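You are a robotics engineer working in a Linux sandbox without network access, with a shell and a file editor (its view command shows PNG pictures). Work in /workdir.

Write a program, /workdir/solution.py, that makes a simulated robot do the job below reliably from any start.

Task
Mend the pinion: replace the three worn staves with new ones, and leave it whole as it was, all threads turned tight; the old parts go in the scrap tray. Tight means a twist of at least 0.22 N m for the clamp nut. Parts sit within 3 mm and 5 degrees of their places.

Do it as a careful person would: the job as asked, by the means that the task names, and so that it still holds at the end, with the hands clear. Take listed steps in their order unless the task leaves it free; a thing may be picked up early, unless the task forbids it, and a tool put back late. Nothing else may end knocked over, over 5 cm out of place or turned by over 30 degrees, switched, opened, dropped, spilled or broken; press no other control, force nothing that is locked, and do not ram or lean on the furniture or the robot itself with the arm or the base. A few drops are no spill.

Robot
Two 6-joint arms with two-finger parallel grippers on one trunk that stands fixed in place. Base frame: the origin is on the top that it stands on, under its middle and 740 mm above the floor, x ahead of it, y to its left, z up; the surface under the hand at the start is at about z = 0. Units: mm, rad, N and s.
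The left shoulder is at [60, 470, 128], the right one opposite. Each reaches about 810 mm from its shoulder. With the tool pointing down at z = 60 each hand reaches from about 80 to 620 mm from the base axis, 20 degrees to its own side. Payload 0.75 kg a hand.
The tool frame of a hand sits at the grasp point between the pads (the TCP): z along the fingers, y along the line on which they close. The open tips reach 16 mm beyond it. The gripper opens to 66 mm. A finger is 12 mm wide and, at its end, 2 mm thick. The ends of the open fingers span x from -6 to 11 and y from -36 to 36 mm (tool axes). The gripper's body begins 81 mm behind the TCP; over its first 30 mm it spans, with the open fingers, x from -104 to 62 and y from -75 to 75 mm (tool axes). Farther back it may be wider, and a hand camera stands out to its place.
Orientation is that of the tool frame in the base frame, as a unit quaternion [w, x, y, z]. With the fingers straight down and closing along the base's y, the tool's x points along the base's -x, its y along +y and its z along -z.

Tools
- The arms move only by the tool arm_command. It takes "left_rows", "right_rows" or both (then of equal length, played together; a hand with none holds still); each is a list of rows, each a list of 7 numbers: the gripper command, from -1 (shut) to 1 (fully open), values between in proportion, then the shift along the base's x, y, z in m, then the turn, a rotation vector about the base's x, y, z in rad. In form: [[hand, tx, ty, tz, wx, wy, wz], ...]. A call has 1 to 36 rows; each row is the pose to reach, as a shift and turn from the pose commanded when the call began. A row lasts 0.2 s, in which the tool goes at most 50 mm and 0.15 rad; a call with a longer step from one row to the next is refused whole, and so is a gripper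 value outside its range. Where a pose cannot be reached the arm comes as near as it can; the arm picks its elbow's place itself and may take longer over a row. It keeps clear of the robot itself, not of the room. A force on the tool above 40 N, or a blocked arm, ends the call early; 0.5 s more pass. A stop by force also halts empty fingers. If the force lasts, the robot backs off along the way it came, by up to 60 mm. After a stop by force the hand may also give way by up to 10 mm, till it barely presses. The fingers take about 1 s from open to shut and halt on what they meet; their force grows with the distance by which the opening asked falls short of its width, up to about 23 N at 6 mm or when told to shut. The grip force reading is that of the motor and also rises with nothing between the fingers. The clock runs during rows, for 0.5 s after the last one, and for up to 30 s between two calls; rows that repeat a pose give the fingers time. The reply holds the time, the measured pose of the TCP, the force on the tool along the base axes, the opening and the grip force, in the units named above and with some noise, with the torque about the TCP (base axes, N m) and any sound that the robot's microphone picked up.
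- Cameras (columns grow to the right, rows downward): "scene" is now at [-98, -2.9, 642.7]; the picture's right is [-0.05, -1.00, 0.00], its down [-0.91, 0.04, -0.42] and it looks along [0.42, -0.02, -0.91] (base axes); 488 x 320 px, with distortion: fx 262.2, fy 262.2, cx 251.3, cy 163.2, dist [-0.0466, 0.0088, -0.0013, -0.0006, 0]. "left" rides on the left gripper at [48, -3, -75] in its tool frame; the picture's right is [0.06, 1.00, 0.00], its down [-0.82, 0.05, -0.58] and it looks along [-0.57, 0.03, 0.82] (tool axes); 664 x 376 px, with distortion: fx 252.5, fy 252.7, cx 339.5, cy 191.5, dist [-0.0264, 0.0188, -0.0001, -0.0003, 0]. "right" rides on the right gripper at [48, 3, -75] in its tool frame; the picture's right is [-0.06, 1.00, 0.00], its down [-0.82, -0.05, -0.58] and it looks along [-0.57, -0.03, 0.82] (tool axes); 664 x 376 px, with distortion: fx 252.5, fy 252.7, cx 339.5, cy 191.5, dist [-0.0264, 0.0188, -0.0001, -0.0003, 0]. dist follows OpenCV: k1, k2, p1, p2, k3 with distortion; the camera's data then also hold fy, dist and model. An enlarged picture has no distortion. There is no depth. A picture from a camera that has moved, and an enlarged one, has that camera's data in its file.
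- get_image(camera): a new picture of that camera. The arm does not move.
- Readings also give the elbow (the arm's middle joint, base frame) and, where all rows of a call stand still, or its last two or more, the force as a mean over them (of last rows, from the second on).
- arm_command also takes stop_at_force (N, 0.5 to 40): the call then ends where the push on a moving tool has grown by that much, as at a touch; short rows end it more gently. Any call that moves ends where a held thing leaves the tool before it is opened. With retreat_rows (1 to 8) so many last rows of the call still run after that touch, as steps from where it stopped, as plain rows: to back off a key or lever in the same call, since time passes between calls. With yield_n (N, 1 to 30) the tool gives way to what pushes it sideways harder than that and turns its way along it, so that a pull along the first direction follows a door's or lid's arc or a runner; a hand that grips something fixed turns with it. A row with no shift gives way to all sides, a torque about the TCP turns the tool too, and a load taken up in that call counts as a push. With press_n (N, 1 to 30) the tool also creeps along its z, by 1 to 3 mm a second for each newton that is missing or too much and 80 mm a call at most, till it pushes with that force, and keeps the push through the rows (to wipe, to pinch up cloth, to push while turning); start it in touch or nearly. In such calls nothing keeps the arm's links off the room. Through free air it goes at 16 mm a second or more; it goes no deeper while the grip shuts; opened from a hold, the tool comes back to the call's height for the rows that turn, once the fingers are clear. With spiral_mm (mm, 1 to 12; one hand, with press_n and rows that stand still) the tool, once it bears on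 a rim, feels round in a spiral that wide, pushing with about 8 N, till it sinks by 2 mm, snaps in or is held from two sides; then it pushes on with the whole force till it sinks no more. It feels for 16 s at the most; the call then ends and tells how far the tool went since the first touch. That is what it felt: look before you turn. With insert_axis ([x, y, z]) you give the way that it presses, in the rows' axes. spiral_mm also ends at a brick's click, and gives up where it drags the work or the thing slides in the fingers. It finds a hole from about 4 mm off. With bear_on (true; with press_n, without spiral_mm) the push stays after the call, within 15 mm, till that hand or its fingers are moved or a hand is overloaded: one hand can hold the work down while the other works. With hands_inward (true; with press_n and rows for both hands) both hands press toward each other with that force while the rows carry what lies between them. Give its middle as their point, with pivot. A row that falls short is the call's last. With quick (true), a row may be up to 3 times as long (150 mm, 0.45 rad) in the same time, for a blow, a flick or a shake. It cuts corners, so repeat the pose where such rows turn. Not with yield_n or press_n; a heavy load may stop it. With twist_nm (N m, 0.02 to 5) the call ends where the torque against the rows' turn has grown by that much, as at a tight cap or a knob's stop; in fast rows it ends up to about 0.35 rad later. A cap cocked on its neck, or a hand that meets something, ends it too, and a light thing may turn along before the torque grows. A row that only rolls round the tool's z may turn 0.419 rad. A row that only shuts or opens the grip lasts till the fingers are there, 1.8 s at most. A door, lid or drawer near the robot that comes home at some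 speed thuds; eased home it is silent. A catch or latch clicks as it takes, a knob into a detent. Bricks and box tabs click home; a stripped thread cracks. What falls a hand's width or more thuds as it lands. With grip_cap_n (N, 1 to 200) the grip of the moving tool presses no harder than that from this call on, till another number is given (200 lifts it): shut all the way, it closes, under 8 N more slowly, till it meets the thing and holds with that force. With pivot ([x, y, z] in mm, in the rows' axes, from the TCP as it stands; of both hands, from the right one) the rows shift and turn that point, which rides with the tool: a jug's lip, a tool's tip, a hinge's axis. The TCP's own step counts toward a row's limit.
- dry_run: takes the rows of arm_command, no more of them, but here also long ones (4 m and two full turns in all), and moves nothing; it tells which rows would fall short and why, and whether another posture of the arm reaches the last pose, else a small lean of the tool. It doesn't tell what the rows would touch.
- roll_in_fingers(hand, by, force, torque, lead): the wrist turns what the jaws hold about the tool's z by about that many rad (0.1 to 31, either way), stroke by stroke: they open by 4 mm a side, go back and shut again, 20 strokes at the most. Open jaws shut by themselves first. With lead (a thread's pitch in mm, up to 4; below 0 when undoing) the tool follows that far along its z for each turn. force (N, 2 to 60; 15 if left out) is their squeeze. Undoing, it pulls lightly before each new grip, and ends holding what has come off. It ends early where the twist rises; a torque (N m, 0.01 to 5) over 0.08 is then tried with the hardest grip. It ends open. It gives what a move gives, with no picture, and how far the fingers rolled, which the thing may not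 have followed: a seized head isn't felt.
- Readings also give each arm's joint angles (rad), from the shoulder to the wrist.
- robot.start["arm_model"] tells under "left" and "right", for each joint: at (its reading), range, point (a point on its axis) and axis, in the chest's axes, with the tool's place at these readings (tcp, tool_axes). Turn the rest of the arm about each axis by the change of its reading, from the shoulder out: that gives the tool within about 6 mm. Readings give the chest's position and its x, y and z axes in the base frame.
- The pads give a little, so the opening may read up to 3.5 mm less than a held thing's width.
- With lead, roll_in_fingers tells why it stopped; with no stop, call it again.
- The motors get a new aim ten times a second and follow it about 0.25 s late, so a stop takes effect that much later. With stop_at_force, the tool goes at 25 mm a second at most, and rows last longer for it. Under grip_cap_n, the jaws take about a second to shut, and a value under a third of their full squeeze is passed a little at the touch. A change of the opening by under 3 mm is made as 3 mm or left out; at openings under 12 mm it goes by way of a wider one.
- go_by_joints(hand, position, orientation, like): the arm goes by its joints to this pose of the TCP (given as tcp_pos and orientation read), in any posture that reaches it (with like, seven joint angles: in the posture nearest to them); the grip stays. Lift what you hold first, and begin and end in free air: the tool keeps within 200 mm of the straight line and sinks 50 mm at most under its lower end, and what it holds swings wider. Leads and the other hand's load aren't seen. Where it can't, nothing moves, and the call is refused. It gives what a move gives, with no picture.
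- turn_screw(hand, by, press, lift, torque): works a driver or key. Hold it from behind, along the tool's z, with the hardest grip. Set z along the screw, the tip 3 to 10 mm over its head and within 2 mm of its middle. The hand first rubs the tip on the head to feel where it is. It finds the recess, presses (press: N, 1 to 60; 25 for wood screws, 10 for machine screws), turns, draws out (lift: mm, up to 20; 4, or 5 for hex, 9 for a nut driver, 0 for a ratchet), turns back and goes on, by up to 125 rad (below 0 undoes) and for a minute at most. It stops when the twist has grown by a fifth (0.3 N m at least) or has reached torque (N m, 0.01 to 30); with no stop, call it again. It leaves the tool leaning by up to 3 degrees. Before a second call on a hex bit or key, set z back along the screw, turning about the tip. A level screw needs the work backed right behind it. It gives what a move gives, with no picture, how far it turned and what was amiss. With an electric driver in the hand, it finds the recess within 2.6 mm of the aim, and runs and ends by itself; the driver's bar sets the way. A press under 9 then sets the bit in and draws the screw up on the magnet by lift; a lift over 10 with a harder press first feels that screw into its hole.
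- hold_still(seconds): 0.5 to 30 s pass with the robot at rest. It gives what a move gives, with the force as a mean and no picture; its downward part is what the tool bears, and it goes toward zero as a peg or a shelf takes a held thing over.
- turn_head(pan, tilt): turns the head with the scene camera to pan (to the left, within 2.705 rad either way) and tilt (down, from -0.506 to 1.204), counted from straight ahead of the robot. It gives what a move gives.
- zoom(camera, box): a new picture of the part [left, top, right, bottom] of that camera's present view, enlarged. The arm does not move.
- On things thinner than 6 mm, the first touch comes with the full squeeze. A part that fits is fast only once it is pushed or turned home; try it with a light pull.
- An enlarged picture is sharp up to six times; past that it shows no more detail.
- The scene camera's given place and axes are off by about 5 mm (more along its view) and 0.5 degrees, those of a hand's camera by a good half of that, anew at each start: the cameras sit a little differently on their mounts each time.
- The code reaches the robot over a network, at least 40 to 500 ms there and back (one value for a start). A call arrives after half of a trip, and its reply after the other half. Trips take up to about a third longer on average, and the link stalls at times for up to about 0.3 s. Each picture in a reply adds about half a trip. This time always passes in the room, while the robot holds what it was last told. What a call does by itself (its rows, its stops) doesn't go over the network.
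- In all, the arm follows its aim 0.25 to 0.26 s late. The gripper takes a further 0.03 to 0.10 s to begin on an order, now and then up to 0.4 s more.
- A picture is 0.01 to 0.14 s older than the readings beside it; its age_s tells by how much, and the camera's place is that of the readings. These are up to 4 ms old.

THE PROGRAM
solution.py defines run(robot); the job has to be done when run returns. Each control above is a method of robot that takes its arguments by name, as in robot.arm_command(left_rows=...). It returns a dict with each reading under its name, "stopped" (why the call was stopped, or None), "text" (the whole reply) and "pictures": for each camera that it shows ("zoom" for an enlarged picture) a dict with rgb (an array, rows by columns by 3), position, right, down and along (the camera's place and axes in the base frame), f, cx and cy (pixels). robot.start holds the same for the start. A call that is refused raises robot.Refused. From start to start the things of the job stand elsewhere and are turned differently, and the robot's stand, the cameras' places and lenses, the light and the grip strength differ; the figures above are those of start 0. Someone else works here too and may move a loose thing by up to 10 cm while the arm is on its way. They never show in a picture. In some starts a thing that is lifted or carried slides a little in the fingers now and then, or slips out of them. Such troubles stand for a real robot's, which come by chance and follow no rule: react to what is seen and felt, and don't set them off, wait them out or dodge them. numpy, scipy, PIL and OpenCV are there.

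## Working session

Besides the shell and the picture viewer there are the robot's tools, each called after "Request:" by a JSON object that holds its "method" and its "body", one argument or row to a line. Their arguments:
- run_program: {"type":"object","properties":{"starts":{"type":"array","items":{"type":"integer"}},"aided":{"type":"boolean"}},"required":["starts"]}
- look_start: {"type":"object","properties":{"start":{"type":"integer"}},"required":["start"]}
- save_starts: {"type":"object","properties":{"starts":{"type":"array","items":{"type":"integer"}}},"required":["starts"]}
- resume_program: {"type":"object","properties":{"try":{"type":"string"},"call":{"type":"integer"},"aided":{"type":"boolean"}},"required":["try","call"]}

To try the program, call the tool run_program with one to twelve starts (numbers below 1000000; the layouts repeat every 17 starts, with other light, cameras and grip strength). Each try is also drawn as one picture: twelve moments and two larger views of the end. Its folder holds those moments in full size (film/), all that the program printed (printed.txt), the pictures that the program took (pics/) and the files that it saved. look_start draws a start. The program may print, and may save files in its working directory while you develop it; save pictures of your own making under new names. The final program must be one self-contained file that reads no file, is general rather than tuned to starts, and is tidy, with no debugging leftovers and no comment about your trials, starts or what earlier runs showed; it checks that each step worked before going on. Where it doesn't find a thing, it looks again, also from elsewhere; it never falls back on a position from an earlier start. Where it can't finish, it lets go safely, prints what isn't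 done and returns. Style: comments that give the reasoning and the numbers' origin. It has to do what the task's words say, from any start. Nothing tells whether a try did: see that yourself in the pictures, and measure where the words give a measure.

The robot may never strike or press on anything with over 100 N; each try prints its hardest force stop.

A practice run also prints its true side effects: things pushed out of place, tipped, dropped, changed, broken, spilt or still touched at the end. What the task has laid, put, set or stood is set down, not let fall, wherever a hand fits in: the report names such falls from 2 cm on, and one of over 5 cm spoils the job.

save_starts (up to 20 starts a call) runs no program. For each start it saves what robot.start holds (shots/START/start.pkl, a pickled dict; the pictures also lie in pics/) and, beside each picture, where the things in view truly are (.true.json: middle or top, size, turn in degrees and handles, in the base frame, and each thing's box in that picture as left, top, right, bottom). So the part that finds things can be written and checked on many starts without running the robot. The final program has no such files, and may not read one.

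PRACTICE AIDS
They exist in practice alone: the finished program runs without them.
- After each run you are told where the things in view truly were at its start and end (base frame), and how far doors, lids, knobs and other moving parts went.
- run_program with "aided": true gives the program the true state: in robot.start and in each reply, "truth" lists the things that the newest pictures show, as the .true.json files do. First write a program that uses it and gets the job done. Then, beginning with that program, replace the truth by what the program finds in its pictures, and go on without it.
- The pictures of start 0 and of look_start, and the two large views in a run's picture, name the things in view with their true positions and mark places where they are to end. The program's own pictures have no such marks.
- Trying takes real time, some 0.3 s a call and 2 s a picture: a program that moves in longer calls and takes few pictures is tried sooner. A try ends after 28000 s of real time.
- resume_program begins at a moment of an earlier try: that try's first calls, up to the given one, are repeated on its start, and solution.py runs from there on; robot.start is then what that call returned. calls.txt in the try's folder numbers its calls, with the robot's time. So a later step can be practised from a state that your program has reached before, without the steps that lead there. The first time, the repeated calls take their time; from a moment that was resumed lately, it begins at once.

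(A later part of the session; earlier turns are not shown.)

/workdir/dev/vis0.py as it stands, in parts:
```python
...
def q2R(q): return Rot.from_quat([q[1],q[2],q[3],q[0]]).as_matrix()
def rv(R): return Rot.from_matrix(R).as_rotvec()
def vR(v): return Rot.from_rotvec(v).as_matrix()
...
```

```bash
cd /workdir; cat >> dev/vis0.py <<'EOF'
JI=[0,1,3,4,5,6]
def chain(model,q):
    R=np.eye(3);t=np.array([0,0,127.8]);pts=[];axs=[]
    for j in JI:
        p=np.array(model['point'][j]);a=np.array(model['axis'][j]);a=a/np.linalg.norm(a)
        pts.append(R@p+t);axs.append(R@a)
        Rj=vR(a*(q[j]-model['at'][j]));t=t+R@(p-Rj@p);R=R@Rj
    return np.array(pts),np.array(axs),R@np.array(model['tcp'])+t,R@np.array(model['tool_axes']).T
EOF
cat > dev/a4.py <<'EOF'
import sys; sys.path.insert(0,'dev')
from vis0 import *
np.set_printoptions(linewidth=200,suppress=True,precision=2)
D=pickle.load(open('dev/poses.pkl','rb'))
for run in sorted({d['run'] for d in D}):
  for side in ('left','right'):
    S=[d for d in D if d['run']==run and d['side']==side and d['info']['inl']>100]
    A=[];b=[];fk=[]
    for d in S:
        q=d['arm'][side+'_joint angles'];pts,axs,tcp,Rt=chain(d['model'],q);p=np.array(d['arm'][side+'_tcp_pos']);R=q2R(d['arm'][side+'_orientation'])
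        fk.append(np.r_[tcp-p,np.degrees(rv(Rt@R.T))])
        c=d['cam'][0];x=d['x']
        ref=p+R@[0,0,80]
        e=np.r_[c+x[:3]+vR(x[3:6])@(ref-c)-ref,x[3:6]]
        J=np.vstack([np.cross(axs,ref-pts).T,axs.T])
        Jm=np.zeros((6,6));Jm[:3,:3]=R;Jm[3:,3:]=R;Jm[:3,3:]=np.cross(R.T,ref-c).T
        Jw=np.zeros((6,3));Jw[:3]=np.eye(3)
        A.append(np.c_[J,Jm,Jw]);b.append(e)
    A=np.array(A);b=np.array(b);W=np.array([1/.3]*3+[1/.003]*3)
    sig=np.r_[[.04]*6,[3]*3,[.005]*3,[.5,.5,1]]
    M=np.vstack([(A*W[:,None]).reshape(-1,15),np.diag(1/sig)]);y=np.r_[(b*W).ravel(),np.zeros(15)]
    th=np.linalg.lstsq(M,y,rcond=None)[0];r=b-A@th;r[:,3:]=np.degrees(r[:,3:])
    print(run,side,'dq',np.degrees(th[:6]),'mount',th[6:9],np.degrees(th[9:12]),'w',th[12:],'\n   rms',np.sqrt((r**2).mean(0)),'max',np.abs(r).max(0),'fk',np.abs(fk).max(0))
    if run=='005_start1' and side=='left':
        for d,rr in zip(S,r): print('     ',d['tag'],rr)
EOF
python3 dev/a4.py
```

```text
005_start0 left dq [-1.02  0.15 -0.36  0.9   2.16 -2.4 ] mount [-1.44  0.59 -0.2 ] [ 0.08 -0.32  0.04] w [ 0.84 -1.24  0.08] 
   rms [0.3  0.19 0.4  0.3  0.26 0.11] max [0.8  0.33 0.89 0.68 0.6  0.28] fk [0.52 0.61 0.74 0.12 0.12 0.15]
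005_start0 right dq [-1.91  0.    0.51  3.23  2.57 -1.45] mount [ 0.29 -2.41  2.22] [0.03 0.05 0.  ] w [-0.22 -0.73 -0.19] 
   rms [0.29 0.3  0.48 0.24 0.32 0.28] max [0.65 0.6  0.88 0.59 0.68 0.64] fk [0.55 0.53 0.71 0.1  0.11 0.14]
005_start1 left dq [ 0.99  0.09  0.26 -0.73 -2.41 -3.09] mount [ 2.32 -2.18 -2.05] [0.04 0.   0.06] w [-1.01  0.83  0.35] 
   rms [0.26 0.25 0.31 0.2  0.14 0.04] max [0.55 0.64 0.66 0.53 0.37 0.08] fk [0.56 0.39 0.7  0.14 0.15 0.09]
      left0 [-0.07  0.18  0.03  0.06 -0.15  0.02]
      left1 [ 0.2   0.35 -0.13 -0.1  -0.21  0.05]
      left2 [-0.19 -0.14 -0.45 -0.14  0.02 -0.05]
      left3 [ 0.01  0.64  0.21 -0.03 -0.2   0.01]
      left4 [ 0.3  -0.17 -0.06 -0.1   0.03 -0.01]
      left5 [ 0.25  0.23  0.28 -0.09 -0.04  0.01]
      left6 [-0.06  0.4   0.19 -0.01  0.11  0.03]
      left7 [ 0.19 -0.03 -0.01 -0.07 -0.11 -0.  ]
      left8 [ 0.33 -0.29  0.38 -0.03  0.02  0.08]
      left9 [-0.01  0.01  0.33 -0.19  0.37 -0.01]
      left10 [ 0.08 -0.05 -0.5  -0.37  0.16  0.06]
      left11 [-0.03  0.16 -0.13  0.07 -0.04  0.06]
      left12 [-0.23 -0.11 -0.4   0.31 -0.09 -0.04]
      left13 [ 0.12 -0.26 -0.31 -0.2   0.07  0.02]
      left14 [ 0.27 -0.31 -0.08 -0.04 -0.05 -0.03]
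      left15 [-0.55 -0.11  0.3   0.31 -0.14 -0.  ]
      left16 [-0.53 -0.11  0.66  0.53  0.08  0.01]
      left17 [-0.1  -0.1   0.05  0.06  0.08 -0.06]
      leftz [-0.36  0.   -0.34  0.14  0.02 -0.01]
005_start1 right dq [-0.12  0.49 -0.23 -1.74  1.93  1.82] mount [ 1.92 -1.53  0.38] [-0.03 -0.03  0.04] w [1.23 2.33 0.29] 
   rms [0.19 0.22 0.34 0.18 0.15 0.08] max [0.49 0.42 0.91 0.32 0.36 0.22] fk [0.62 0.37 0.77 0.13 0.13 0.15]
005_start11 left dq [ 0.05  0.5  -0.56 -0.93  1.47  1.39] mount [ 0.85  0.19 -4.74] [-0.04 -0.37 -0.03] w [ 0.8  -1.44 -0.31] 
   rms [0.22 0.18 0.45 0.21 0.16 0.07] max [0.5  0.53 1.01 0.48 0.33 0.19] fk [0.85 0.34 0.6  0.17 0.15 0.15]
005_start11 right dq [ 0.19 -0.03  0.11 -0.31 -0.13 -0.09] mount [-1.44  0.63  0.66] [-0.06 -0.35 -0.01] w [ 0.26  0.35 -0.76] 
   rms [0.12 0.2  0.25 0.24 0.24 0.08] max [0.28 0.45 0.49 0.55 0.4  0.21] fk [0.86 0.42 0.96 0.18 0.16 0.17]
```

```bash
cd /workdir
cat > dev/lib1.py <<'EOF'
import numpy as np, pickle, time
from scipy.spatial.transform import Rotation as Rot
np.set_printoptions(linewidth=220,suppress=True,precision=2)
def q2R(q): return Rot.from_quat([q[1],q[2],q[3],q[0]]).as_matrix()
def rv(R): return Rot.from_matrix(R).as_rotvec()
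def vR(v): return Rot.from_rotvec(v).as_matrix()
DOWN=np.diag([-1.,1,-1]);JI=[0,1,3,4,5,6]
def toolR(yaw,tilt=0.):
    return vR([0,0,yaw])@vR([0,-tilt,0])@DOWN
LOG=[];MOV=[];TXT=[]
def say(*a): TXT.append(' '.join(str(x) for x in a))
class Arm:
    def __init__(s,robot,side):
        s.r=robot;s.side=side;s.grip=1.;m=robot.start['arm_model'][side]
        s.at=np.array(m['at'])[JI];s.pt=np.array(m['point'])[JI];s.ax=np.array(m['axis'])[JI];s.ax/=np.linalg.norm(s.ax,axis=1)[:,None]
        s.tcp0=np.array(m['tcp']);u,_,vt=np.linalg.svd(np.array(m['tool_axes']).T);s.R0=u@vt
        s.off=np.zeros(6);s.read(robot.start);s.qc=s.q.copy()
        s.up=np.array([.006,.012,.018,.018,.008,.009]);s.dn=-s.up
    def fk(s,q):
        R=np.eye(3);t=np.array([0,0,127.8]);pts=[];axs=[]
        for p,a,d in zip(s.pt,s.ax,q-s.at):
            pts.append(R@p+t);axs.append(R@a);Rj=vR(a*d);t=t+R@(p-Rj@p);R=R@Rj
        p=R@s.tcp0+t;axs=np.array(axs)
        return p,R@s.R0,np.vstack([np.cross(axs,p-np.array(pts)).T,axs.T])
    def ik(s,p,R,q):
        for i in range(30):
            p0,R0,J=s.fk(q);d=np.linalg.solve(J,np.r_[p-p0,rv(R@R0.T)]);q=q+d*min(1,.3/np.abs(d).max())
            if np.abs(d).max()<1e-6: break
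        return q
    def read(s,r):
        s.last=r;q=np.array(r[s.side+'_joint angles'])[JI];p,R,J=s.fk(q)
        J3=J[:3];s.q=q+J3.T@np.linalg.solve(J3@J3.T+np.eye(3)*(.15/.0006)**2,np.array(r[s.side+'_tcp_pos'])-p)
        s.p,s.R,s.J=s.fk(s.q+s.off)
        s.f=np.array(r[s.side+'_force']);s.w=r[s.side+'_width'];s.t=np.array(r[s.side+'_wrist_torque'])
    def play(s,qs,**k):
        p0,R0,_=s.fk(s.qc);rows=[];q0=s.q.copy();qc0=s.qc.copy()
        for q in qs:
            p,R,_=s.fk(q);rows.append([float(x) for x in (s.grip,*((p-p0)/1000),*rv(R@R0.T))])
        r=s.r.arm_command(**{s.side+'_rows':rows},**k);s.qc=qs[-1].copy();s.read(r)
        MOV.append(dict(side=s.side,q0=q0,qc0=qc0,qs=np.array(qs),q=s.q,f=s.f,t=s.t,J=s.J,clock=r['clock'],stopped=r['stopped']))
        return r
    def move(s,p,R,step=25,astep=.1,hold=1,**k):
        p=np.array(p,float);w=rv(R@s.R.T);n=int(max(1,np.ceil(np.linalg.norm(p-s.p)/step),np.ceil(np.linalg.norm(w)/astep)))
        q=s.q+s.off;qs=[];lag=s.qc-s.q;dirn=np.zeros(6);ref=q.copy()
        for i in range(1,n+1):
            q=s.ik(s.p+(p-s.p)*i/n,vR(w*i/n)@s.R,q);mv=np.abs(q-ref)>np.array([.0005,.0005,.0007,.0015,.0015,.003])
            dirn=np.where(mv,np.sign(q-ref),dirn);ref=np.where(mv,q,ref)
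            lag=np.where(dirn>0,s.up,np.where(dirn<0,s.dn,(s.up+s.dn)/2))
            qs.append(q-s.off+lag)
        r=s.play(qs+[qs[-1]]*hold,**k);lag=s.qc-s.q
        s.up=np.where(dirn>0,lag,s.up);s.dn=np.where(dirn<0,lag,s.dn);MOV[-1]['dirn']=dirn
        s.err=np.r_[s.p-p,np.degrees(rv(s.R@R.T))]
        return r
def keep(tag,r,arm=None):
    d={k:v for k,v in r.items()};d['tag']=tag
    if arm is not None: d['arm']={k:v for k,v in arm.last.items() if k!='pictures'};d['q']=arm.q.copy();d['p']=arm.p.copy();d['R']=arm.R.copy()
    LOG.append(d)
def dump():
    pickle.dump(LOG,open('log.pkl','wb'));pickle.dump(MOV,open('mov.pkl','wb'));open('say.txt','w').write('\n'.join(TXT)+'\n')
def truth(r,name): return [t for t in r['truth'] if t['name']==name]
EOF
cat > dev/e3.py <<'EOF'
def run(robot):
  try:
    a=Arm(robot,'left');c=np.array([195,40,0.]);yaw=np.arctan2(c[1]-470,c[0]-60);R=toolR(yaw);rng=np.random.default_rng(0)
    for t in range(10):
        p=c+[0,0,250]+rng.uniform(-30,30,3);Rt=toolR(yaw+rng.uniform(-.5,.5))
        for i in range(5):
            a.move(p,Rt);say(t,i,a.err,'up',a.up*1000,'dn',a.dn*1000)
        for i in range(3):
            p=p+[0,0,-5];a.move(p,Rt,step=2.5);say(t,'down',a.err,'up',a.up*1000,'dn',a.dn*1000)
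    # speed dependence and creep
    for step in (40,20,10,4,2):
        for sg in (1,-1):
            a.move(a.p+[0,0,40*sg],a.R,step=step,hold=0);say('speed',step,sg,(a.qc-a.q)*1000,a.last['clock'])
            a.read(robot.hold_still(seconds=1));say('   after',(a.qc-a.q)*1000)
            a.read(robot.hold_still(seconds=5));say('   after',(a.qc-a.q)*1000,a.f,a.t)
    say(robot.dry_run(left_rows=[[1,0,0,0,0,0,0]])['text'])
    say(robot.dry_run(left_rows=[[1,0.5,0,0,0,0,0]])['text'])
  finally: dump()
EOF
cat dev/lib1.py dev/e3.py > solution.py
```

```text
(no output)
```

Request:
{"method": "run_program", "body": {
  "starts": [0]
}}

```text
start 0: the program ran to its end; ended at 197 s after 112 calls; force stops 0; side effects: none; picture: runs/006_start0/film.png
truly, at the start (base frame, mm): pale stave middle [298.0, 333.0, 54.0], turned -94.0 degrees; pale stave middle [230.0, 75.0, 76.0], turned -90.0 degrees; pale stave middle [294.0, 273.0, 54.0], turned -94.0 degrees; pale stave middle [160.0, 75.0, 76.0], turned -90.0 degrees; pale stave middle [290.0, 213.0, 54.0], turned -94.0 degrees; pale stave middle [160.0, 5.0, 76.0], turned -90.0 degrees; top disc middle [195.0, 40.0, 133.0], turned -90.0 degrees; clamp nut middle [195.0, 40.0, 165.0], turned -90.0 degrees; worn stave middle [145.0, 40.0, 76.0], turned -90.0 degrees; scrap top [234.0, -188.0, 4.0], turned -118.0 degrees; stave rack middle [294.0, 273.0, 8.0], turned -94.0 degrees; lantern leaflet middle [459.0, -210.0, 133.0], turned -90.0 degrees; scrap tray middle [234.0, -188.0, 18.0], turned -118.0 degrees
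truly, at the end (base frame, mm): pale stave middle [298.0, 333.0, 54.0], turned -94.0 degrees; pale stave middle [230.0, 75.0, 76.0], turned -90.0 degrees; pale stave middle [294.0, 273.0, 54.0], turned -94.0 degrees; pale stave middle [160.0, 75.0, 76.0], turned -90.0 degrees; pale stave middle [290.0, 213.0, 54.0], turned -94.0 degrees; pale stave middle [160.0, 5.0, 76.0], turned -90.0 degrees; top disc middle [195.0, 40.0, 133.0], turned -90.0 degrees; clamp nut middle [195.0, 40.0, 165.0], turned -90.0 degrees; worn stave middle [145.0, 40.0, 76.0], turned -90.0 degrees; scrap top [234.0, -188.0, 4.0], turned -118.0 degrees; stave rack middle [294.0, 273.0, 8.0], turned -94.0 degrees; scrap tray middle [234.0, -188.0, 18.0], turned -118.0 degrees; lantern leaflet middle [459.0, -210.0, 133.0], turned -90.0 degrees
```

```bash
cd /workdir; f=$(ls -d runs/* | tail -1); sed -n '9,56p' $f/say.txt | tr -s ' '; tail -34 $f/say.txt | tr -s ' '
```

```text
1 0 [-1.45 -0.14 -1.16 -0.12 -0.24 -0.19] up [ 10.39 -1.64 9.65 -14.25 0.95 9.99] dn [ -0.54 -15.93 -13.18 -21.73 -18.76 -2.13]
1 1 [ 0.25 0.81 0.55 -0.18 -0.2 0.08] up [ 10.39 4.03 9.65 -12.01 5.94 9.99] dn [ -0.35 -15.93 -19.66 -21.73 -18.76 -2.13]
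1 2 [ 0.38 0.44 2.38 -0. -0.13 0.09] up [10.39 4. 9.65 -9.79 -1.31 9.99] dn [ -0.35 -15.93 -11.53 -21.73 -18.76 -2.13]
1 3 [ 1. -1.3 -3.51 -0.21 -0.21 0.08] up [10.39 4. -2.33 -7.6 -1.31 9.99] dn [ -0.35 -15.93 -11.53 -21.73 -2.15 -2.13]
1 4 [-0.37 -0.19 -1.88 0.05 0.13 0.03] up [10.39 4. -2.33 -9.49 3.29 9.99] dn [ -0.35 -15.93 -17.67 -21.73 -2.15 -2.13]
1 down [ 2.11 0.36 1.64 -0.06 -0.64 0.16] up [10.39 4. 1.56 -9.49 3.29 9.99] dn [ -0.35 -14.82 -17.67 -11.5 -2.3 -2.13]
1 down [-0.22 0.25 0.02 -0.15 -0.06 0.04] up [10.39 4. -3.44 -9.47 3.29 9.99] dn [ -0.35 -11.35 -17.67 -11.5 2.08 -2.13]
1 down [-0.55 0.94 0.8 0.14 0.16 0.06] up [10.39 5.28 -2.62 -9.47 3.29 9.99] dn [ -0.35 -11.35 -17.67 -11.5 -3.24 -2.13]
2 0 [-1.46 -0.29 3.22 0.04 0.44 -0.1 ] up [ 10.25 5.28 -2.62 -9.47 -13.08 9.99] dn [ -0.35 -16.18 0.4 -18.79 -3.24 -2.31]
2 1 [-0.38 -0.28 2.78 0.01 0.14 -0.14] up [ 10.25 5.28 12.73 -9.47 -13.08 9.99] dn [ -0.35 -20.17 0.4 -21.03 -15.55 -2.31]
2 2 [-0.32 -0.48 -0.67 0.11 0.17 -0.13] up [ 10.25 5.28 15.02 -9.47 -13.08 9.99] dn [ -0.35 -23.31 0.4 -23.27 -17.54 -2.31]
2 3 [ 0.59 0.22 -0.18 0.17 -0.11 -0.06] up [ 10.25 5.28 16.67 -9.47 -13.08 9.99] dn [ -0.35 -24.87 0.4 -20.41 -19.83 -2.31]
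2 4 [-1.58 0.06 0.33 -0.13 0.39 -0.2 ] up [ 10.25 5.28 14.84 -16.76 -13.08 9.99] dn [ -0.35 -22.85 0.4 -20.41 -20.02 -2.31]
2 down [-0.17 -0.29 -0.71 0.05 0.14 -0.11] up [ 10.25 5.28 14.82 -16.76 -13.08 9.99] dn [ -0.35 -24.5 0.4 -22.47 -20.02 -2.31]
2 down [ 0.01 -0.1 -0.87 -0.32 -0.1 -0.11] up [ 10.25 5.28 4.93 -16.76 -13.08 9.99] dn [ -0.35 -19.69 0.4 -22.67 -9.18 -2.31]
2 down [ 0.35 -0.05 -0.85 0.29 0.14 -0.05] up [ 10.25 0.83 8.46 -16.76 -13.08 9.99] dn [ -0.35 -19.69 0.4 -22.67 -13.83 -2.31]
3 0 [ 1.24 0.16 -3.1 0.11 0.06 0.32] up [ 10.25 4.05 8.46 -16.76 -1.86 6.86] dn [ -0.35 -19.69 -16.22 -22.67 -13.83 -2.31]
3 1 [-0.01 -1.87 0.59 0.12 -0.04 0.11] up [ 8.41 -12.04 8.46 -16.76 -17.49 6.86] dn [ -0.35 -19.69 13.84 -22.67 -13.83 -5.43]
3 2 [ 2. -1.31 -3.68 0.54 0.1 0.12] up [ 8.41 -12.04 23.07 -16.76 -17.49 6.86] dn [ 2.06 -35.69 13.84 -22.67 -21.86 -4.56]
3 3 [ 0.47 0.49 -0.12 -0.02 -0.1 0.13] up [ 9.03 -12.04 16.44 -15.1 -17.49 6.86] dn [ 2.06 -32.11 13.84 -22.67 -17.9 -4.56]
3 4 [ 0.37 -0.88 -3.54 -0.09 -0. 0.07] up [ 9.34 -7.57 16.44 -15.56 -0.12 6.86] dn [ 2.06 -32.11 -6.5 -22.67 -17.9 -4.56]
3 down [-1.22 0.18 1.19 -0.52 -0.16 -0.07] up [ 9.34 -7.57 -0.91 -15.56 -0.12 6.86] dn [ 2.06 -19.49 -6.5 -22.67 -3.73 -4.56]
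3 down [-0.86 0.35 -0.13 0.04 0.03 -0.02] up [ 9.34 -4.62 -6.36 -15.56 -0.12 6.86] dn [ 0.74 -19.49 -6.5 -22.67 -2.01 -4.56]
3 down [ 1.34 -0.04 1.22 -0.05 -0. 0.21] up [ 9.34 -4.62 4.47 -15.56 -0.12 6.86] dn [ 3.45 -23.39 -6.5 -22.67 -8.1 -4.56]
4 0 [-1.28 -0.24 1.51 -0.29 -0.37 -0.32] up [ 9.34 -4.62 0.78 -15.56 -0.12 8.44] dn [ -1.31 -17.68 -6.5 -22.67 -3.2 -4.56]
4 1 [0.06 2.01 1.62 0.02 0. 0. ] up [ 9.34 1.86 0.78 -15.51 -2.49 8.44] dn [ 0.33 -17.68 -10.99 -22.67 -3.2 -4.56]
4 2 [ 0.63 0.83 1.37 -0.17 -0.07 0.02] up [ 11.2 5.95 0.78 -15.51 -2.49 8.44] dn [ 0.33 -17.68 -12.64 -22.67 -2.48 -4.56]
4 3 [-0.64 0.15 0.39 -0.05 -0. -0.16] up [ 10.1 7.96 0.78 -15.51 -2.49 8.44] dn [ 0.33 -17.68 -14.43 -22.67 -2.48 -4.56]
4 4 [ 0.68 -0.28 -0.8 0.1 0.05 -0.02] up [ 10.1 4.69 0.78 -15.51 -2.49 8.44] dn [ 1.57 -17.68 -12.08 -22.67 -2.48 -4.56]
4 down [-0.16 0.43 0.38 0.42 -0.16 -0.12] up [ 7.88 4.69 7.02 -15.51 -2.49 8.44] dn [ 1.57 -20.93 -12.08 -22.67 -11.39 -4.56]
4 down [-0.08 0.3 -0.17 0.28 -0.06 -0.13] up [ 7.88 4.69 9.75 -12.8 -2.49 8.44] dn [ 0.45 -23.1 -12.08 -22.67 -16.23 -4.56]
4 down [-0.34 0.03 -0.25 -0.41 -0.14 -0.13] up [ 7.88 4.69 -1.45 -12.87 -2.49 8.44] dn [ -0.19 -16.3 -12.08 -22.67 -4.29 -4.56]
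5 0 [-0.57 -0.01 -0.2 -0.26 -0.34 0.12] up [ 4.6 11.37 -1.45 -12.87 8.1 4.45] dn [ -0.19 -16.3 -23.55 -22.67 -4.29 -4.56]
5 1 [-0.38 0.23 -0.34 0. -0.16 0.11] up [ 4.6 14. -1.45 -10.1 11.43 4.45] dn [ -2.02 -16.3 -28.94 -22.67 -4.29 -7.55]
5 2 [-0.43 -0.51 0.23 0.3 0.07 0.1 ] up [ 4.6 6.13 -1.45 -10.05 0.34 4.45] dn [ -3.2 -16.3 -15.43 -22.67 -4.29 -7.55]
5 3 [ 1.94 -0.33 -0.04 -0.19 -0.33 0.13] up [ 4.6 6.13 -2.88 -10.05 0.34 4.45] dn [ -1.38 -15.52 -15.43 -22.67 0.91 -7.55]
5 4 [ 1.63 0.07 0.71 0.01 -0.13 0.12] up [ 7.09 3.96 -2.88 -7.74 -3.06 4.45] dn [ -1.38 -15.52 -9.44 -22.67 0.91 -7.55]
5 down [-0.77 -0.09 -0.56 0. -0.13 -0.29] up [ 4.49 3.96 -7.28 -5.45 -3.06 4.45] dn [ -1.38 -13.98 -9.44 -22.67 4.2 -7.55]
5 down [-0.63 -0.52 0.77 -0.14 0.24 -0.21] up [ 4.49 3.96 -2.67 -10.18 -3.06 7.45] dn [ -0.99 -15.21 -9.44 -22.67 2.26 -7.55]
5 down [ 2.02 0.71 -0.54 0.19 -0.49 -0.02] up [ 4.49 3.96 -5.21 -10.18 -3.06 7.45] dn [ -0.99 -14.79 -9.44 -13.28 3.14 -7.55]
6 0 [ 0.21 -0.6 -0.99 -0.39 -0.42 0.14] up [ 4.49 11.76 -5.21 -5.06 14.03 4.63] dn [ -3.07 -14.79 -25.66 -13.28 3.14 -7.55]
6 1 [-0.08 0.37 -0.04 0.26 0.15 0.06] up [ 4.49 8.35 -5.21 -6.28 6.93 4.63] dn [ -2.5 -14.79 -20.25 -13.28 3.14 -7.55]
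6 2 [ 0.5 -0.03 -1.24 0.22 -0.07 0.1 ] up [ 4.47 8.35 -6.26 -6.28 6.93 4.63] dn [ -2.5 -16.86 -20.25 -13.28 2.97 -7.55]
6 3 [ 0.35 0.35 3.62 -0.7 -0.37 0.09] up [ 4.47 8.35 -6.26 -3.76 6.93 4.63] dn [ -2.5 -8.06 -21.78 -13.28 2.97 -7.55]
6 4 [-0.02 -0.44 3.58 -0.81 -0.14 0.04] up [ 4.47 14.3 -6.26 -5.97 12.14 4.63] dn [ -2.5 -8.06 -18.8 -13.28 2.97 -7.55]
6 down [ 1.62 -0.25 -0.6 0.18 -0.38 0.19] up [ 4.54 14.3 -2.37 -5.97 12.14 4.63] dn [ -2.5 -11.77 -18.8 -5.7 1.92 -7.55]
6 down [ 1.04 -0.02 -1.81 0.25 -0.23 0.13] up [ 4.54 14.3 -5.83 -0.48 12.14 4.63] dn [ -2.5 -13.56 -18.8 -5.7 4.28 -7.55]
6 down [-1.3 -0.19 -0.28 0.2 0.44 -0.18] up [ 4.54 14.3 -0.32 -6.98 12.14 4.63] dn [ -2.5 -17.64 -18.8 -5.7 -2.83 -7.55]
9 down [ 0.34 0.77 -0.12 -0.07 0. -0.01] up [ 9.25 6.04 7.22 -13.56 -2.85 4.6 ] dn [ 0.22 -19.05 -13.13 -16.17 -9.92 -4.92]
9 down [ 0.32 0.43 0.35 0.03 0.12 -0. ] up [ 11.09 6.04 8.26 -13.56 -2.85 4.6 ] dn [ 0.22 -18.95 -13.13 -16.17 -12.14 -4.92]
speed 40 1 [ 4.88 3.85 -9.25 -13.14 -1.25 0.13] 103.4
 after [ 4.49 0.24 -1.13 -13.3 -6.76 0.13]
 after [ 4.87 -0.92 1.31 -15.14 -6.85 0.13] [-1.8 6. -3.2] [-0.05 -0.07 -0.02]
speed 40 -1 [ 5.45 -27.12 21.37 -15.06 -23.16 -0.5 ] 111.5
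 after [ 5.08 -21.3 11.49 -16.23 -13.95 -0.5 ]
 after [ 5.55 -19.81 10.03 -16.01 -13.78 -0.5 ] [ 1.7 -7.6 3.1] [ 0.04 -0.04 -0.03]
speed 20 1 [ 5.23 -0.42 -5.3 -14.89 -2.87 0.38] 119.8
 after [ 5.13 -2.49 -0.06 -14.93 -6.58 0.38]
 after [ 4.25 -3.65 2.4 -14.45 -6.67 0.38] [-1.7 6.7 -4.3] [-0.04 0.02 -0.06]
speed 20 -1 [ 6.46 -21.68 12.17 -17.54 -15.74 -0.63] 128.2
 after [ 6.46 -20.48 9.04 -17.54 -13.97 -0.63]
 after [ 6.65 -18.38 6.72 -17.45 -12.31 -0.63] [ 1.8 -6.4 2.5] [ 0.1 -0.01 0.03]
speed 10 1 [ 5.43 0.63 -6.93 -14.7 -5.5 0.75] 136.9
 after [ 5.29 -0.04 -4.51 -14.76 -8.67 0.75]
 after [ 4.31 -0.91 -1.2 -14.32 -8.45 0.75] [-3.2 5.8 -4.3] [-0.04 0.03 -0.03]
speed 10 -1 [ 7.02 -18.86 8.98 -17.39 -12.48 -0.99] 145.6
 after [ 7.02 -17.89 6.95 -17.39 -11.07 -0.99]
 after [ 7.07 -16.29 4.86 -17.37 -9.65 -0.99] [ 2.6 -7.1 3.9] [ 0.05 -0.01 0.02]
speed 4 1 [ 5.4 -1.32 -1.62 -17.62 -8.44 1.09] 155.5
 after [ 5.35 -1.96 -0.91 -17.64 -8.61 1.09]
 after [ 5.64 -2.82 1.54 -17.51 -8.6 1.09] [-2.5 6.2 -4.2] [-0.07 0. 0. ]
speed 4 -1 [ 5.87 -17.64 5.74 -17.26 -9.52 -1.87] 165.4
 after [ 5.82 -17.46 5.5 -17.28 -9.84 -1.87]
 after [ 5.58 -15.48 3.61 -17.39 -9.73 -1.87] [ 2.9 -6.6 3. ] [0.05 0.02 0.05]
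speed 2 1 [ 5.58 -4.63 3.77 -14.3 -11.64 3.97] 177.4
 after [ 5.63 -5.21 5.33 -14.27 -11.69 3.97]
 after [ 5.48 -6.41 7.59 -14.34 -11.95 1.97] [-1.3 5.9 -3.1] [-0.03 0.01 -0.06]
speed 2 -1 [ 5.47 -17.12 3.92 -17.54 -8.1 -2.22] 189.3
 after [ 5.56 -16.61 3.46 -17.49 -8.21 -2.22]
 after [ 6.44 -14.4 1.24 -19.09 -7.52 -2.22] [ 2.2 -6.9 3.2] [0.05 0.01 0.03]
every row is in reach
left hand would fall short: row 1 (row 1: joint 5 at its end (1 is at the shoulder); short by 333.0 mm and 0.0 rad; no clear posture reaches the last pose from here)
```

```bash
cd /workdir; cat > dev/e4.py <<'EOF'
def run(robot):
  try:
    a=Arm(robot,'left');c=np.array([195,40,0.]);yaw=np.arctan2(c[1]-470,c[0]-60);R=toolR(yaw)
    cp=np.array([170,120,230.]);q=Rot.from_matrix(R).as_quat()
    r=robot.go_by_joints(hand='left',position=list(cp),orientation=[q[3],q[0],q[1],q[2]]);say(r['text'][:60],r['stopped'])
    def show(t,r):
        a.read(r);qc=a.ik(cp,R,a.q);say(t,r['clock'],'e',np.array(r['left_tcp_pos'])-cp,'lag',((qc-a.q)*1000).round(1),'f',np.array(r.get('left_mean force',a.f)),'tau',a.J[:3].T@a.f/1000+a.J[3:].T@a.t)
    show('gbj',r)
    def rel(d,n,hold=0):
        nonlocal cp
        d=np.array(d,float);rows=[[1.,*map(float,d*(i+1)/n/1000),0,0,0] for i in range(n)];rows+=[rows[-1]]*hold;cp=cp+d
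        return robot.arm_command(left_rows=rows)
    for sg in (1,-1):
        show('fast',rel([0,0,40*sg],2))
        for s in (.5,.5,2,8,20): show('  hold',robot.hold_still(seconds=s))
    for sg in (1,-1):
        show('slow36',rel([0,0,40*sg],36))
        for s in (.5,8): show('  hold',robot.hold_still(seconds=s))
        show('  zero',rel([0,0,0],1));show('  zero',rel([0,0,0],10))
    for sg in (1,-1):
        show('fast+34',rel([0,0,40*sg],2,34))
        show('  zero',rel([0,0,0],1));show('  zero',rel([0,0,0],36))
    for sg in (1,-1):
        for i in range(8): show('step1',rel([0,0,1*sg],1,1))
    for sg in (1,-1):
        for i in range(8): show('stepx',rel([1*sg,0,0],1,1))
  finally: dump()
EOF
cat dev/lib1.py dev/e4.py > solution.py
```

```text
(no output)
```

Request:
{"method": "run_program", "body": {
  "starts": [0]
}}

```text
start 0: the program ran to its end; ended at 181 s after 61 calls; force stops 0; side effects: none; picture: runs/007_start0/film.png
truly, at the start (base frame, mm): pale stave middle [298.0, 333.0, 54.0], turned -94.0 degrees; pale stave middle [230.0, 75.0, 76.0], turned -90.0 degrees; pale stave middle [294.0, 273.0, 54.0], turned -94.0 degrees; pale stave middle [160.0, 75.0, 76.0], turned -90.0 degrees; pale stave middle [290.0, 213.0, 54.0], turned -94.0 degrees; pale stave middle [160.0, 5.0, 76.0], turned -90.0 degrees; top disc middle [195.0, 40.0, 133.0], turned -90.0 degrees; clamp nut middle [195.0, 40.0, 165.0], turned -90.0 degrees; worn stave middle [145.0, 40.0, 76.0], turned -90.0 degrees; scrap top [234.0, -188.0, 4.0], turned -118.0 degrees; stave rack middle [294.0, 273.0, 8.0], turned -94.0 degrees; lantern leaflet middle [459.0, -210.0, 133.0], turned -90.0 degrees; scrap tray middle [234.0, -188.0,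 18.0], turned -118.0 degrees
truly, at the end (base frame, mm): pale stave middle [298.0, 333.0, 54.0], turned -94.0 degrees; pale stave middle [230.0, 75.0, 76.0], turned -90.0 degrees; pale stave middle [294.0, 273.0, 54.0], turned -94.0 degrees; pale stave middle [160.0, 75.0, 76.0], turned -90.0 degrees; pale stave middle [290.0, 213.0, 54.0], turned -94.0 degrees; pale stave middle [160.0, 5.0, 76.0], turned -90.0 degrees; top disc middle [195.0, 40.0, 133.0], turned -90.0 degrees; clamp nut middle [195.0, 40.0, 165.0], turned -90.0 degrees; worn stave middle [145.0, 40.0, 76.0], turned -90.0 degrees; scrap top [234.0, -188.0, 4.0], turned -118.0 degrees; stave rack middle [294.0, 273.0, 8.0], turned -94.0 degrees; lantern leaflet middle [459.0, -210.0, 133.0], turned -90.0 degrees; scrap tray middle [234.0, -188.0, 18.0], turned -118.0 degrees
```

```bash
cd /workdir; f=$(ls -d runs/* | tail -1); cat $f/say.txt | tr -s ' '
```

```text
clock: 1.4
left_tcp_pos: [171.7, 118.4, 220.9]
left_orientat None
gbj 1.4 e [ 1.7 -1.6 -9.1] lag [ 2.7 -25.4 0.5 0.3 -3.3 -4.1] f [ 2.4 -7.8 1.5] tau [-0.02 0.26 -2.05 0.03 -1.56 0.05]
fast 2.5 e [ 0.9 0.9 -9.7] lag [ 2.7 -12.3 -17.9 0.3 2.9 -3.1] f [-0.3 2.8 -3.8] tau [-0.24 0.96 1.5 -0.08 0.47 0.03]
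 hold 3.6 e [ 0.8 0.9 -9.2] lag [ 2.6 -12.5 -16. 0.2 0.9 -3.1] f [-0.95 3.17 -3.3 ] tau [0.07 0.73 1.21 0.1 0.34 0.04]
 hold 4.7 e [ 0.4 0.5 -9.2] lag [ 1.8 -13.2 -14.7 -0.2 0.8 -3.1] f [-0.83 2.67 -3.31] tau [-0.32 1.07 1.7 -0.16 0.53 0.03]
 hold 7.4 e [ 0.4 0.4 -8.7] lag [ 1.3 -12.6 -14.1 0. 1. -3.1] f [-0.66 2.5 -2.69] tau [-0.11 0.42 0.98 -0.04 0.42 0.02]
 hold 16.0 e [ 0.6 0.1 -7.5] lag [ 0.9 -12.1 -10.9 1.8 0.8 -1.1] f [-0.29 1.6 -1.84] tau [-0.17 0.24 0.52 -0.06 0.17 0.03]
 hold 36.6 e [ 0.4 -0.1 -6.8] lag [ -0.4 -10.9 -9.4 2.2 0.9 -1.1] f [-0.06 0.43 -0.74] tau [-0.24 0.24 0.22 -0.13 -0.01 0.03]
fast 37.7 e [ 0.6 -1.1 -7.9] lag [ 0.3 -21.6 0. 1.5 -4.6 -1.1] f [ 2.6 -7.1 2.4] tau [-0.14 -0.09 -2.16 -0.08 -1.41 0.01]
 hold 38.8 e [ 0.8 -0.8 -8.3] lag [ 0.7 -21.3 -1.8 1.7 -3.6 -1.1] f [ 2.42 -6.34 2.06] tau [ 0.11 0.09 -1.89 0.09 -1.32 0.02]
 hold 40.0 e [ 0.7 -0.7 -8.3] lag [ 0.6 -21.2 -2. 1.7 -3.8 -1.1] f [ 2.05 -6.25 2.2 ] tau [-0.09 0.13 -1.6 -0.05 -1.16 0. ]
 hold 42.6 e [ 0.6 -0.5 -8.3] lag [ 0.6 -19.7 -3.7 1.6 -3.3 -1.1] f [ 1.92 -6.03 1.69] tau [-0.02 0.01 -1.58 0.03 -1.08 0.03]
 hold 51.2 e [ 0.2 0. -8.2] lag [ -0.6 -18.5 -5. 2.1 -3.7 -1.1] f [ 1.5 -4.54 1.25] tau [-0.03 0.24 -0.83 0.01 -0.66 -0. ]
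 hold 71.9 e [ 0.1 0.5 -7.4] lag [ -0.6 -14.8 -6.8 2.1 -3.3 -1.1] f [ 0.91 -2.76 0.43] tau [ 0.12 0.15 -0.29 0.07 -0.31 0.01]
slow36 79.7 e [-0.7 1.2 -6.7] lag [ -1.4 -5.4 -16.3 1.6 2.6 -1.1] f [-2. 5.9 -3.8] tau [-0.01 0.49 2.07 -0.01 1.18 0.06]
 hold 80.8 e [-0.6 1.1 -6.6] lag [ -1.3 -5.8 -15. 1.7 2.4 -1.1] f [-1.85 5.77 -3.66] tau [0.07 0.45 1.9 0.05 1.08 0.04]
 hold 89.5 e [-0.1 0.6 -6.4] lag [ -0.8 -7.2 -13.1 2. 2.6 -1.1] f [-1.03 3.15 -1.72] tau [-0.09 0.18 0.64 -0.03 0.39 0.03]
 zero 90.3 e [-0.1 0.6 -6.4] lag [ -0.8 -7.2 -13.1 2. 2.6 -1.1] f [-0.14 1.7 -0.41] tau [0.04 0.42 0.81 0.03 0.34 0.03]
 zero 93.0 e [-0.1 0.5 -6.4] lag [ -0.8 -7.2 -13. 1.9 2.8 0.9] f [-0.58 1.44 -0.5 ] tau [0.13 0.07 0.58 0.1 0.42 0.03]
slow36 100.8 e [ 0.6 -1. -6.4] lag [ -0.5 -18.1 0.4 2.1 -3.6 0.9] f [ 1.1 -4.5 2.3] tau [ 0.1 -0.3 -1.51 0.08 -0.81 0.01]
 hold 101.9 e [ 0.3 -0.4 -7.8] lag [ -0.7 -17.3 -4.6 2. -1.6 0.9] f [ 1.6 -5.11 2.28] tau [ 0.03 -0.41 -1.97 0.06 -1.11 0.04]
 hold 110.6 e [ 0. 0.1 -8.1] lag [ -0.9 -16.5 -7. 1.9 -1.6 0.9] f [ 1.32 -4.1 1.68] tau [-0.08 0.17 -1.1 -0.06 -0.84 0.02]
 zero 111.4 e [ 0.1 -0.1 -8. ] lag [ -0.8 -16.6 -6.6 2. -1.3 0.9] f [ 0.8 -3.22 1.32] tau [-0.02 0.21 -0.82 -0.04 -0.66 -0.03]
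 zero 114.1 e [ 0. 0. -8.] lag [ -0.9 -15.2 -8.2 1.9 -0.7 0.9] f [ 1.07 -2.82 1.1 ] tau [-0.16 -0.18 -1.05 -0.1 -0.59 0. ]
fast+34 121.9 e [-0.3 0.8 -6.2] lag [ -1. -5.6 -14.2 1.9 2.9 0.9] f [-1.78 4.95 -3.06] tau [ 0.16 0.21 1.44 0.06 0.88 -0.01]
 zero 122.8 e [-0.3 0.8 -6.2] lag [ -1. -5.6 -14.2 1.9 2.9 0.9] f [-1.82 3.96 -2.72] tau [-0.13 0.35 1.45 -0.1 0.84 0.02]
 zero 130.6 e [-0.1 0.4 -5.9] lag [ -0.9 -7.5 -10.9 1.9 1. 0.9] f [-1.21 3.25 -1.83] tau [-0.14 0.16 0.96 -0.04 0.6 0.05]
fast+34 138.4 e [ 0.5 -0.3 -8.1] lag [ -0.3 -16.6 -6.8 2.2 0.6 0.9] f [ 1.4 -3.96 1.84] tau [-0.13 0.23 -1.04 -0.1 -0.81 -0.01]
 zero 139.3 e [ 0.5 -0.3 -8.2] lag [ -0.3 -16.8 -6.9 2.2 0.6 0.9] f [ 1.3 -3.29 1.49] tau [-0.32 0.1 -0.97 -0.15 -0.68 0.03]
 zero 147.2 e [ 0.3 0. -8.3] lag [ -0.5 -16.2 -8.4 2.1 0.6 0.9] f [ 1.13 -2.67 1.02] tau [-0.29 0.04 -0.68 -0.16 -0.49 0.01]
step1 148.2 e [-0.2 0.3 -9.3] lag [ -1.1 -15.2 -12.3 1.8 2.2 0.9] f [ 0.6 -0.8 -0.8] tau [-0.16 0.31 -0.03 -0.05 -0.26 0.04]
step1 149.2 e [ -0.2 1.2 -10.2] lag [ -0.7 -14.9 -15.9 2. 2.2 0.9] f [-0.2 0.9 -2.2] tau [-0.06 0.65 0.76 -0. 0.1 0.03]
step1 150.3 e [ -0.4 1.7 -11. ] lag [ -0.7 -14.4 -19.3 2. 3.4 0.9] f [-0.6 0.6 -3.1] tau [0.12 1. 1. 0.09 0.07 0.02]
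step1 151.3 e [ -0.3 1.3 -10.2] lag [ -0.8 -14.3 -17. 2. 2.2 0.9] f [-1.5 1.8 -3.1] tau [0.32 0.87 1.29 0.2 0.36 0.01]
step1 152.4 e [ -0.5 1.2 -10.7] lag [ -1.1 -14.8 -17.5 1.8 3.2 0.9] f [-1.3 2.1 -3.2] tau [0.2 0.87 1.35 0.09 0.39 0.02]
step1 153.4 e [-0.4 1.3 -9.9] lag [ -0.9 -14.2 -15.8 1.9 1.4 0.9] f [-1. 2.1 -3.4] tau [ 0.15 0.89 1.33 0.11 0.32 -0.03]
step1 154.4 e [-0.4 1.2 -9.7] lag [ -1. -14.2 -15.1 1.9 0.9 0.9] f [-0.5 3.5 -2.9] tau [-0.23 0.67 1.5 -0.15 0.64 0.02]
step1 155.5 e [-0.4 1. -9.3] lag [ -1.1 -14.4 -13.5 1.8 -0.5 0.9] f [-1.2 3.9 -3.8] tau [-0.04 0.91 1.85 -0.01 0.73 0.03]
step1 156.5 e [-0.2 0.5 -8.2] lag [ -1. -14.1 -10.2 1.9 -0.2 0.9] f [ 0. 1.5 -0.9] tau [-0.15 0.26 0.62 -0.08 0.36 -0.01]
step1 157.6 e [ 0. 0. -7.1] lag [ -0.9 -14. -6.7 1.9 -0.6 0.9] f [ 0.9 -2.8 1.5] tau [-0.01 -0.21 -0.98 -0.05 -0.54 0. ]
step1 158.7 e [ 0.2 -0.5 -6.5] lag [ -0.9 -14. -4.9 1.9 0.2 0.9] f [ 0.3 -3.8 0.8] tau [ 0.31 0.09 -0.96 0.13 -0.73 0. ]
step1 159.8 e [ 0.4 -0.8 -5.9] lag [ -0.7 -14.7 -1.6 2. -2. 0.9] f [ 0.5 -3.8 1.7] tau [ 0.21 -0.18 -1.18 0.15 -0.68 0.03]
step1 160.8 e [ 0.6 -1.1 -5.4] lag [ -0.6 -14.6 -0.2 2.1 -1.4 0.9] f [ 1.2 -2.7 2.1] tau [-0.13 -0.44 -1.16 -0.07 -0.54 0.01]
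step1 161.9 e [ 0.3 -0.7 -6.4] lag [ -0.8 -14.5 -3.8 2. 0.1 0.9] f [ 0.9 -2.4 1. ] tau [-0.1 -0.06 -0.75 -0.01 -0.45 0.05]
step1 162.9 e [ 0.4 -1. -5.9] lag [ -0.8 -14.7 -1.6 2. -0.3 0.9] f [ 0.7 -3. 2.1] tau [ 0.05 -0.38 -1.15 0.04 -0.51 0.04]
step1 163.9 e [ 0.2 -0.5 -6. ] lag [ -0.9 -14.1 -3.3 1.9 -1.4 0.9] f [ 1.4 -4.7 3.2] tau [ 0.01 -0.64 -1.87 0.02 -0.9 0.02]
stepx 165.0 e [-0.8 -0.5 -6.1] lag [ -3.5 -13.2 -4.6 1.9 -1.1 -1.7] f [ 0.5 -1.9 0.9] tau [-0.01 -0.05 -0.57 0.02 -0.29 0.04]
stepx 166.0 e [-1.7 -0.4 -6.1] lag [ -5.9 -12.1 -5.9 2. -1. -4.3] f [ 0.2 -2. 0.9] tau [ 0.09 -0.09 -0.61 0.09 -0.34 0.06]
stepx 167.1 e [-2.2 -0.3 -6.3] lag [ -6.8 -11.4 -7.3 1.8 -0.7 -5.9] f [-0.8 -1.5 0.5] tau [ 0.39 -0.01 -0.32 0.24 -0.17 0.06]
stepx 168.1 e [-2.1 0.3 -6.4] lag [ -6.2 -10.3 -9. 1.9 -0.7 -4.5] f [-0.5 0.8 0.7] tau [-0.01 -0.29 0.03 0.04 0.24 0.1 ]
stepx 169.2 e [-2.1 0.5 -6.5] lag [ -5.5 -9.3 -10.7 1.6 -0.1 -4.1] f [-0.7 -0.2 0.4] tau [ 0.22 -0.08 -0.05 0.12 0.07 0.05]
stepx 170.2 e [-1.7 1. -6.6] lag [ -4.5 -8.3 -12.1 1.9 0.1 -2.7] f [-1.7 -0.4 0.5] tau [ 0.55 -0.12 -0.04 0.35 0.11 0.09]
stepx 171.2 e [-1.9 1.3 -6.3] lag [ -4.8 -6.8 -13.2 2. 0.3 -3.2] f [-1.6 1.7 -0.4] tau [ 0.29 -0.01 0.59 0.23 0.46 0.07]
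stepx 172.3 e [-2.4 1.5 -6.6] lag [ -5.7 -6.1 -14.9 1.8 0.5 -4.8] f [-1.9 2.1 -1.4] tau [0.36 0.27 0.94 0.24 0.51 0.06]
stepx 173.3 e [-1.4 1.4 -6.6] lag [ -3.2 -7.3 -13.4 1.8 0.4 -2.2] f [-1.5 2.5 -0.2] tau [ 0.2 -0.19 0.64 0.12 0.58 0.03]
stepx 174.4 e [-0.4 1.6 -6.5] lag [ -0.5 -8.3 -11.8 1.8 -0.4 0.3] f [-1.8 4.5 -1.7] tau [0.09 0.13 1.45 0.1 0.93 0.02]
stepx 175.4 e [ 0.6 1.5 -6.5] lag [ 2. -9.4 -10.4 1.8 -0.5 2.9] f [-1. 2.4 -2.5] tau [ 0.12 0.64 1.23 0.02 0.48 -0.05]
stepx 176.5 e [ 1.6 1.3 -6.5] lag [ 4.5 -10.6 -8.8 1.8 -0.5 5.5] f [-0.5 0.4 0.4] tau [ 0.23 -0.12 0.07 0.08 0.19 -0.1 ]
stepx 177.5 e [ 1.8 0.8 -6.3] lag [ 4.8 -11.6 -7.1 1.6 -0.4 5.1] f [ 1.3 -0.2 -0.4] tau [-0.4 0.29 0.09 -0.22 -0.03 -0.03]
stepx 178.6 e [ 2.1 0.6 -6.4] lag [ 4.5 -12.7 -6. 2.2 -0.7 5.7] f [ 1.3 -0.9 1.1] tau [-0.27 -0.39 -0.68 -0.22 -0.35 -0.08]
stepx 179.6 e [ 1.8 0.3 -6.6] lag [ 3.8 -13.9 -5.1 2.1 -1. 5.3] f [ 1.5 -1.1 0.3] tau [-0.34 -0.01 -0.44 -0.23 -0.35 -0.06]
stepx 180.7 e [ 2.7 0.3 -6.6] lag [ 6.2 -14.9 -3.9 2. -1.3 7.9] f [ 0.1 -1.5 1. ] tau [ 0.17 -0.27 -0.63 0.07 -0.33 -0.04]
```

```bash
cd /workdir; cat > dev/e5.py <<'EOF'
def run(robot):
  try:
    a=Arm(robot,'left');c=np.array([195,40,0.]);yaw=np.arctan2(c[1]-470,c[0]-60);R=toolR(yaw)
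    cp=np.array([170,120,230.]);q=Rot.from_matrix(R).as_quat()
    r=robot.go_by_joints(hand='left',position=list(cp),orientation=[q[3],q[0],q[1],q[2]]);a.read(r)
    q0=a.ik(cp,R,a.q);a.qc=q0.copy()
    def show(t): say(t,'e',a.fk(a.q)[0]-a.fk(a.qc)[0],'lag',((a.qc-a.q)*1000).round(1),'f',a.f,a.t)
    A=np.array([6,9,9,6,4,6])*1e-3
    for name,sg,amps,rep in (('p',np.ones(6),[1.5,1.5,1.3,1.3,1.1,1.1,.9,.9],1),
                         ('p',np.ones(6),[2.5,2.5,2.2,2,1.8,1.6,1.4,1.2,1,.8],1),
                         ('p',np.ones(6),[1.6,1.4,1.2,1.1,1,.9],2),
                         ('m',np.array([1,1,-1,1,1,1]),[1.5,1.5,1.3,1.3,1.1,1.1,.9,.9],1),
                         ('m',np.array([1,1,-1,1,1,1]),[2.5,2.5,2.2,2,1.8,1.6,1.4,1.2,1,.8],1),
                         ('m',np.array([1,1,-1,1,1,1]),[1.6,1.4,1.2,1.1,1,.9],2)):
        say(name,amps,rep)
        for s in (np.ones(6),-np.ones(6),np.array([1,1,-1,-1,1,-1]),-np.array([1,1,-1,-1,1,-1])):
            a.play([q0+s*.02,q0+s*.04,q0+s*.04,q0+s*.04,q0+s*.02,q0,q0])
            if name=='p' and rep==2: show('  before')
            qs=[]
            for i,m in enumerate(amps): qs+=[q0+A*sg*m*(-1)**i]*rep
            a.play(qs+[q0]);show('  after ')
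  finally: dump()
EOF
cat dev/lib1.py dev/e5.py > solution.py
```

```text
(no output)
```

Request:
{"method": "run_program", "body": {
  "starts": [0]
}}

```text
start 0: the program ran to its end; ended at 119 s after 49 calls; force stops 0; side effects: none; picture: runs/008_start0/film.png
truly, at the start (base frame, mm): pale stave middle [298.0, 333.0, 54.0], turned -94.0 degrees; pale stave middle [230.0, 75.0, 76.0], turned -90.0 degrees; pale stave middle [294.0, 273.0, 54.0], turned -94.0 degrees; pale stave middle [160.0, 75.0, 76.0], turned -90.0 degrees; pale stave middle [290.0, 213.0, 54.0], turned -94.0 degrees; pale stave middle [160.0, 5.0, 76.0], turned -90.0 degrees; top disc middle [195.0, 40.0, 133.0], turned -90.0 degrees; clamp nut middle [195.0, 40.0, 165.0], turned -90.0 degrees; worn stave middle [145.0, 40.0, 76.0], turned -90.0 degrees; scrap top [234.0, -188.0, 4.0], turned -118.0 degrees; stave rack middle [294.0, 273.0, 8.0], turned -94.0 degrees; lantern leaflet middle [459.0, -210.0, 133.0], turned -90.0 degrees; scrap tray middle [234.0, -188.0, 18.0], turned -118.0 degrees
truly, at the end (base frame, mm): pale stave middle [298.0, 333.0, 54.0], turned -94.0 degrees; pale stave middle [230.0, 75.0, 76.0], turned -90.0 degrees; pale stave middle [294.0, 273.0, 54.0], turned -94.0 degrees; pale stave middle [160.0, 75.0, 76.0], turned -90.0 degrees; pale stave middle [290.0, 213.0, 54.0], turned -94.0 degrees; pale stave middle [160.0, 5.0, 76.0], turned -90.0 degrees; top disc middle [195.0, 40.0, 133.0], turned -90.0 degrees; clamp nut middle [195.0, 40.0, 165.0], turned -90.0 degrees; worn stave middle [145.0, 40.0, 76.0], turned -90.0 degrees; scrap top [234.0, -188.0, 4.0], turned -118.0 degrees; stave rack middle [294.0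, 273.0, 8.0], turned -94.0 degrees; lantern leaflet middle [459.0, -210.0, 133.0], turned -90.0 degrees; scrap tray middle [234.0, -188.0, 18.0], turned -118.0 degrees
```

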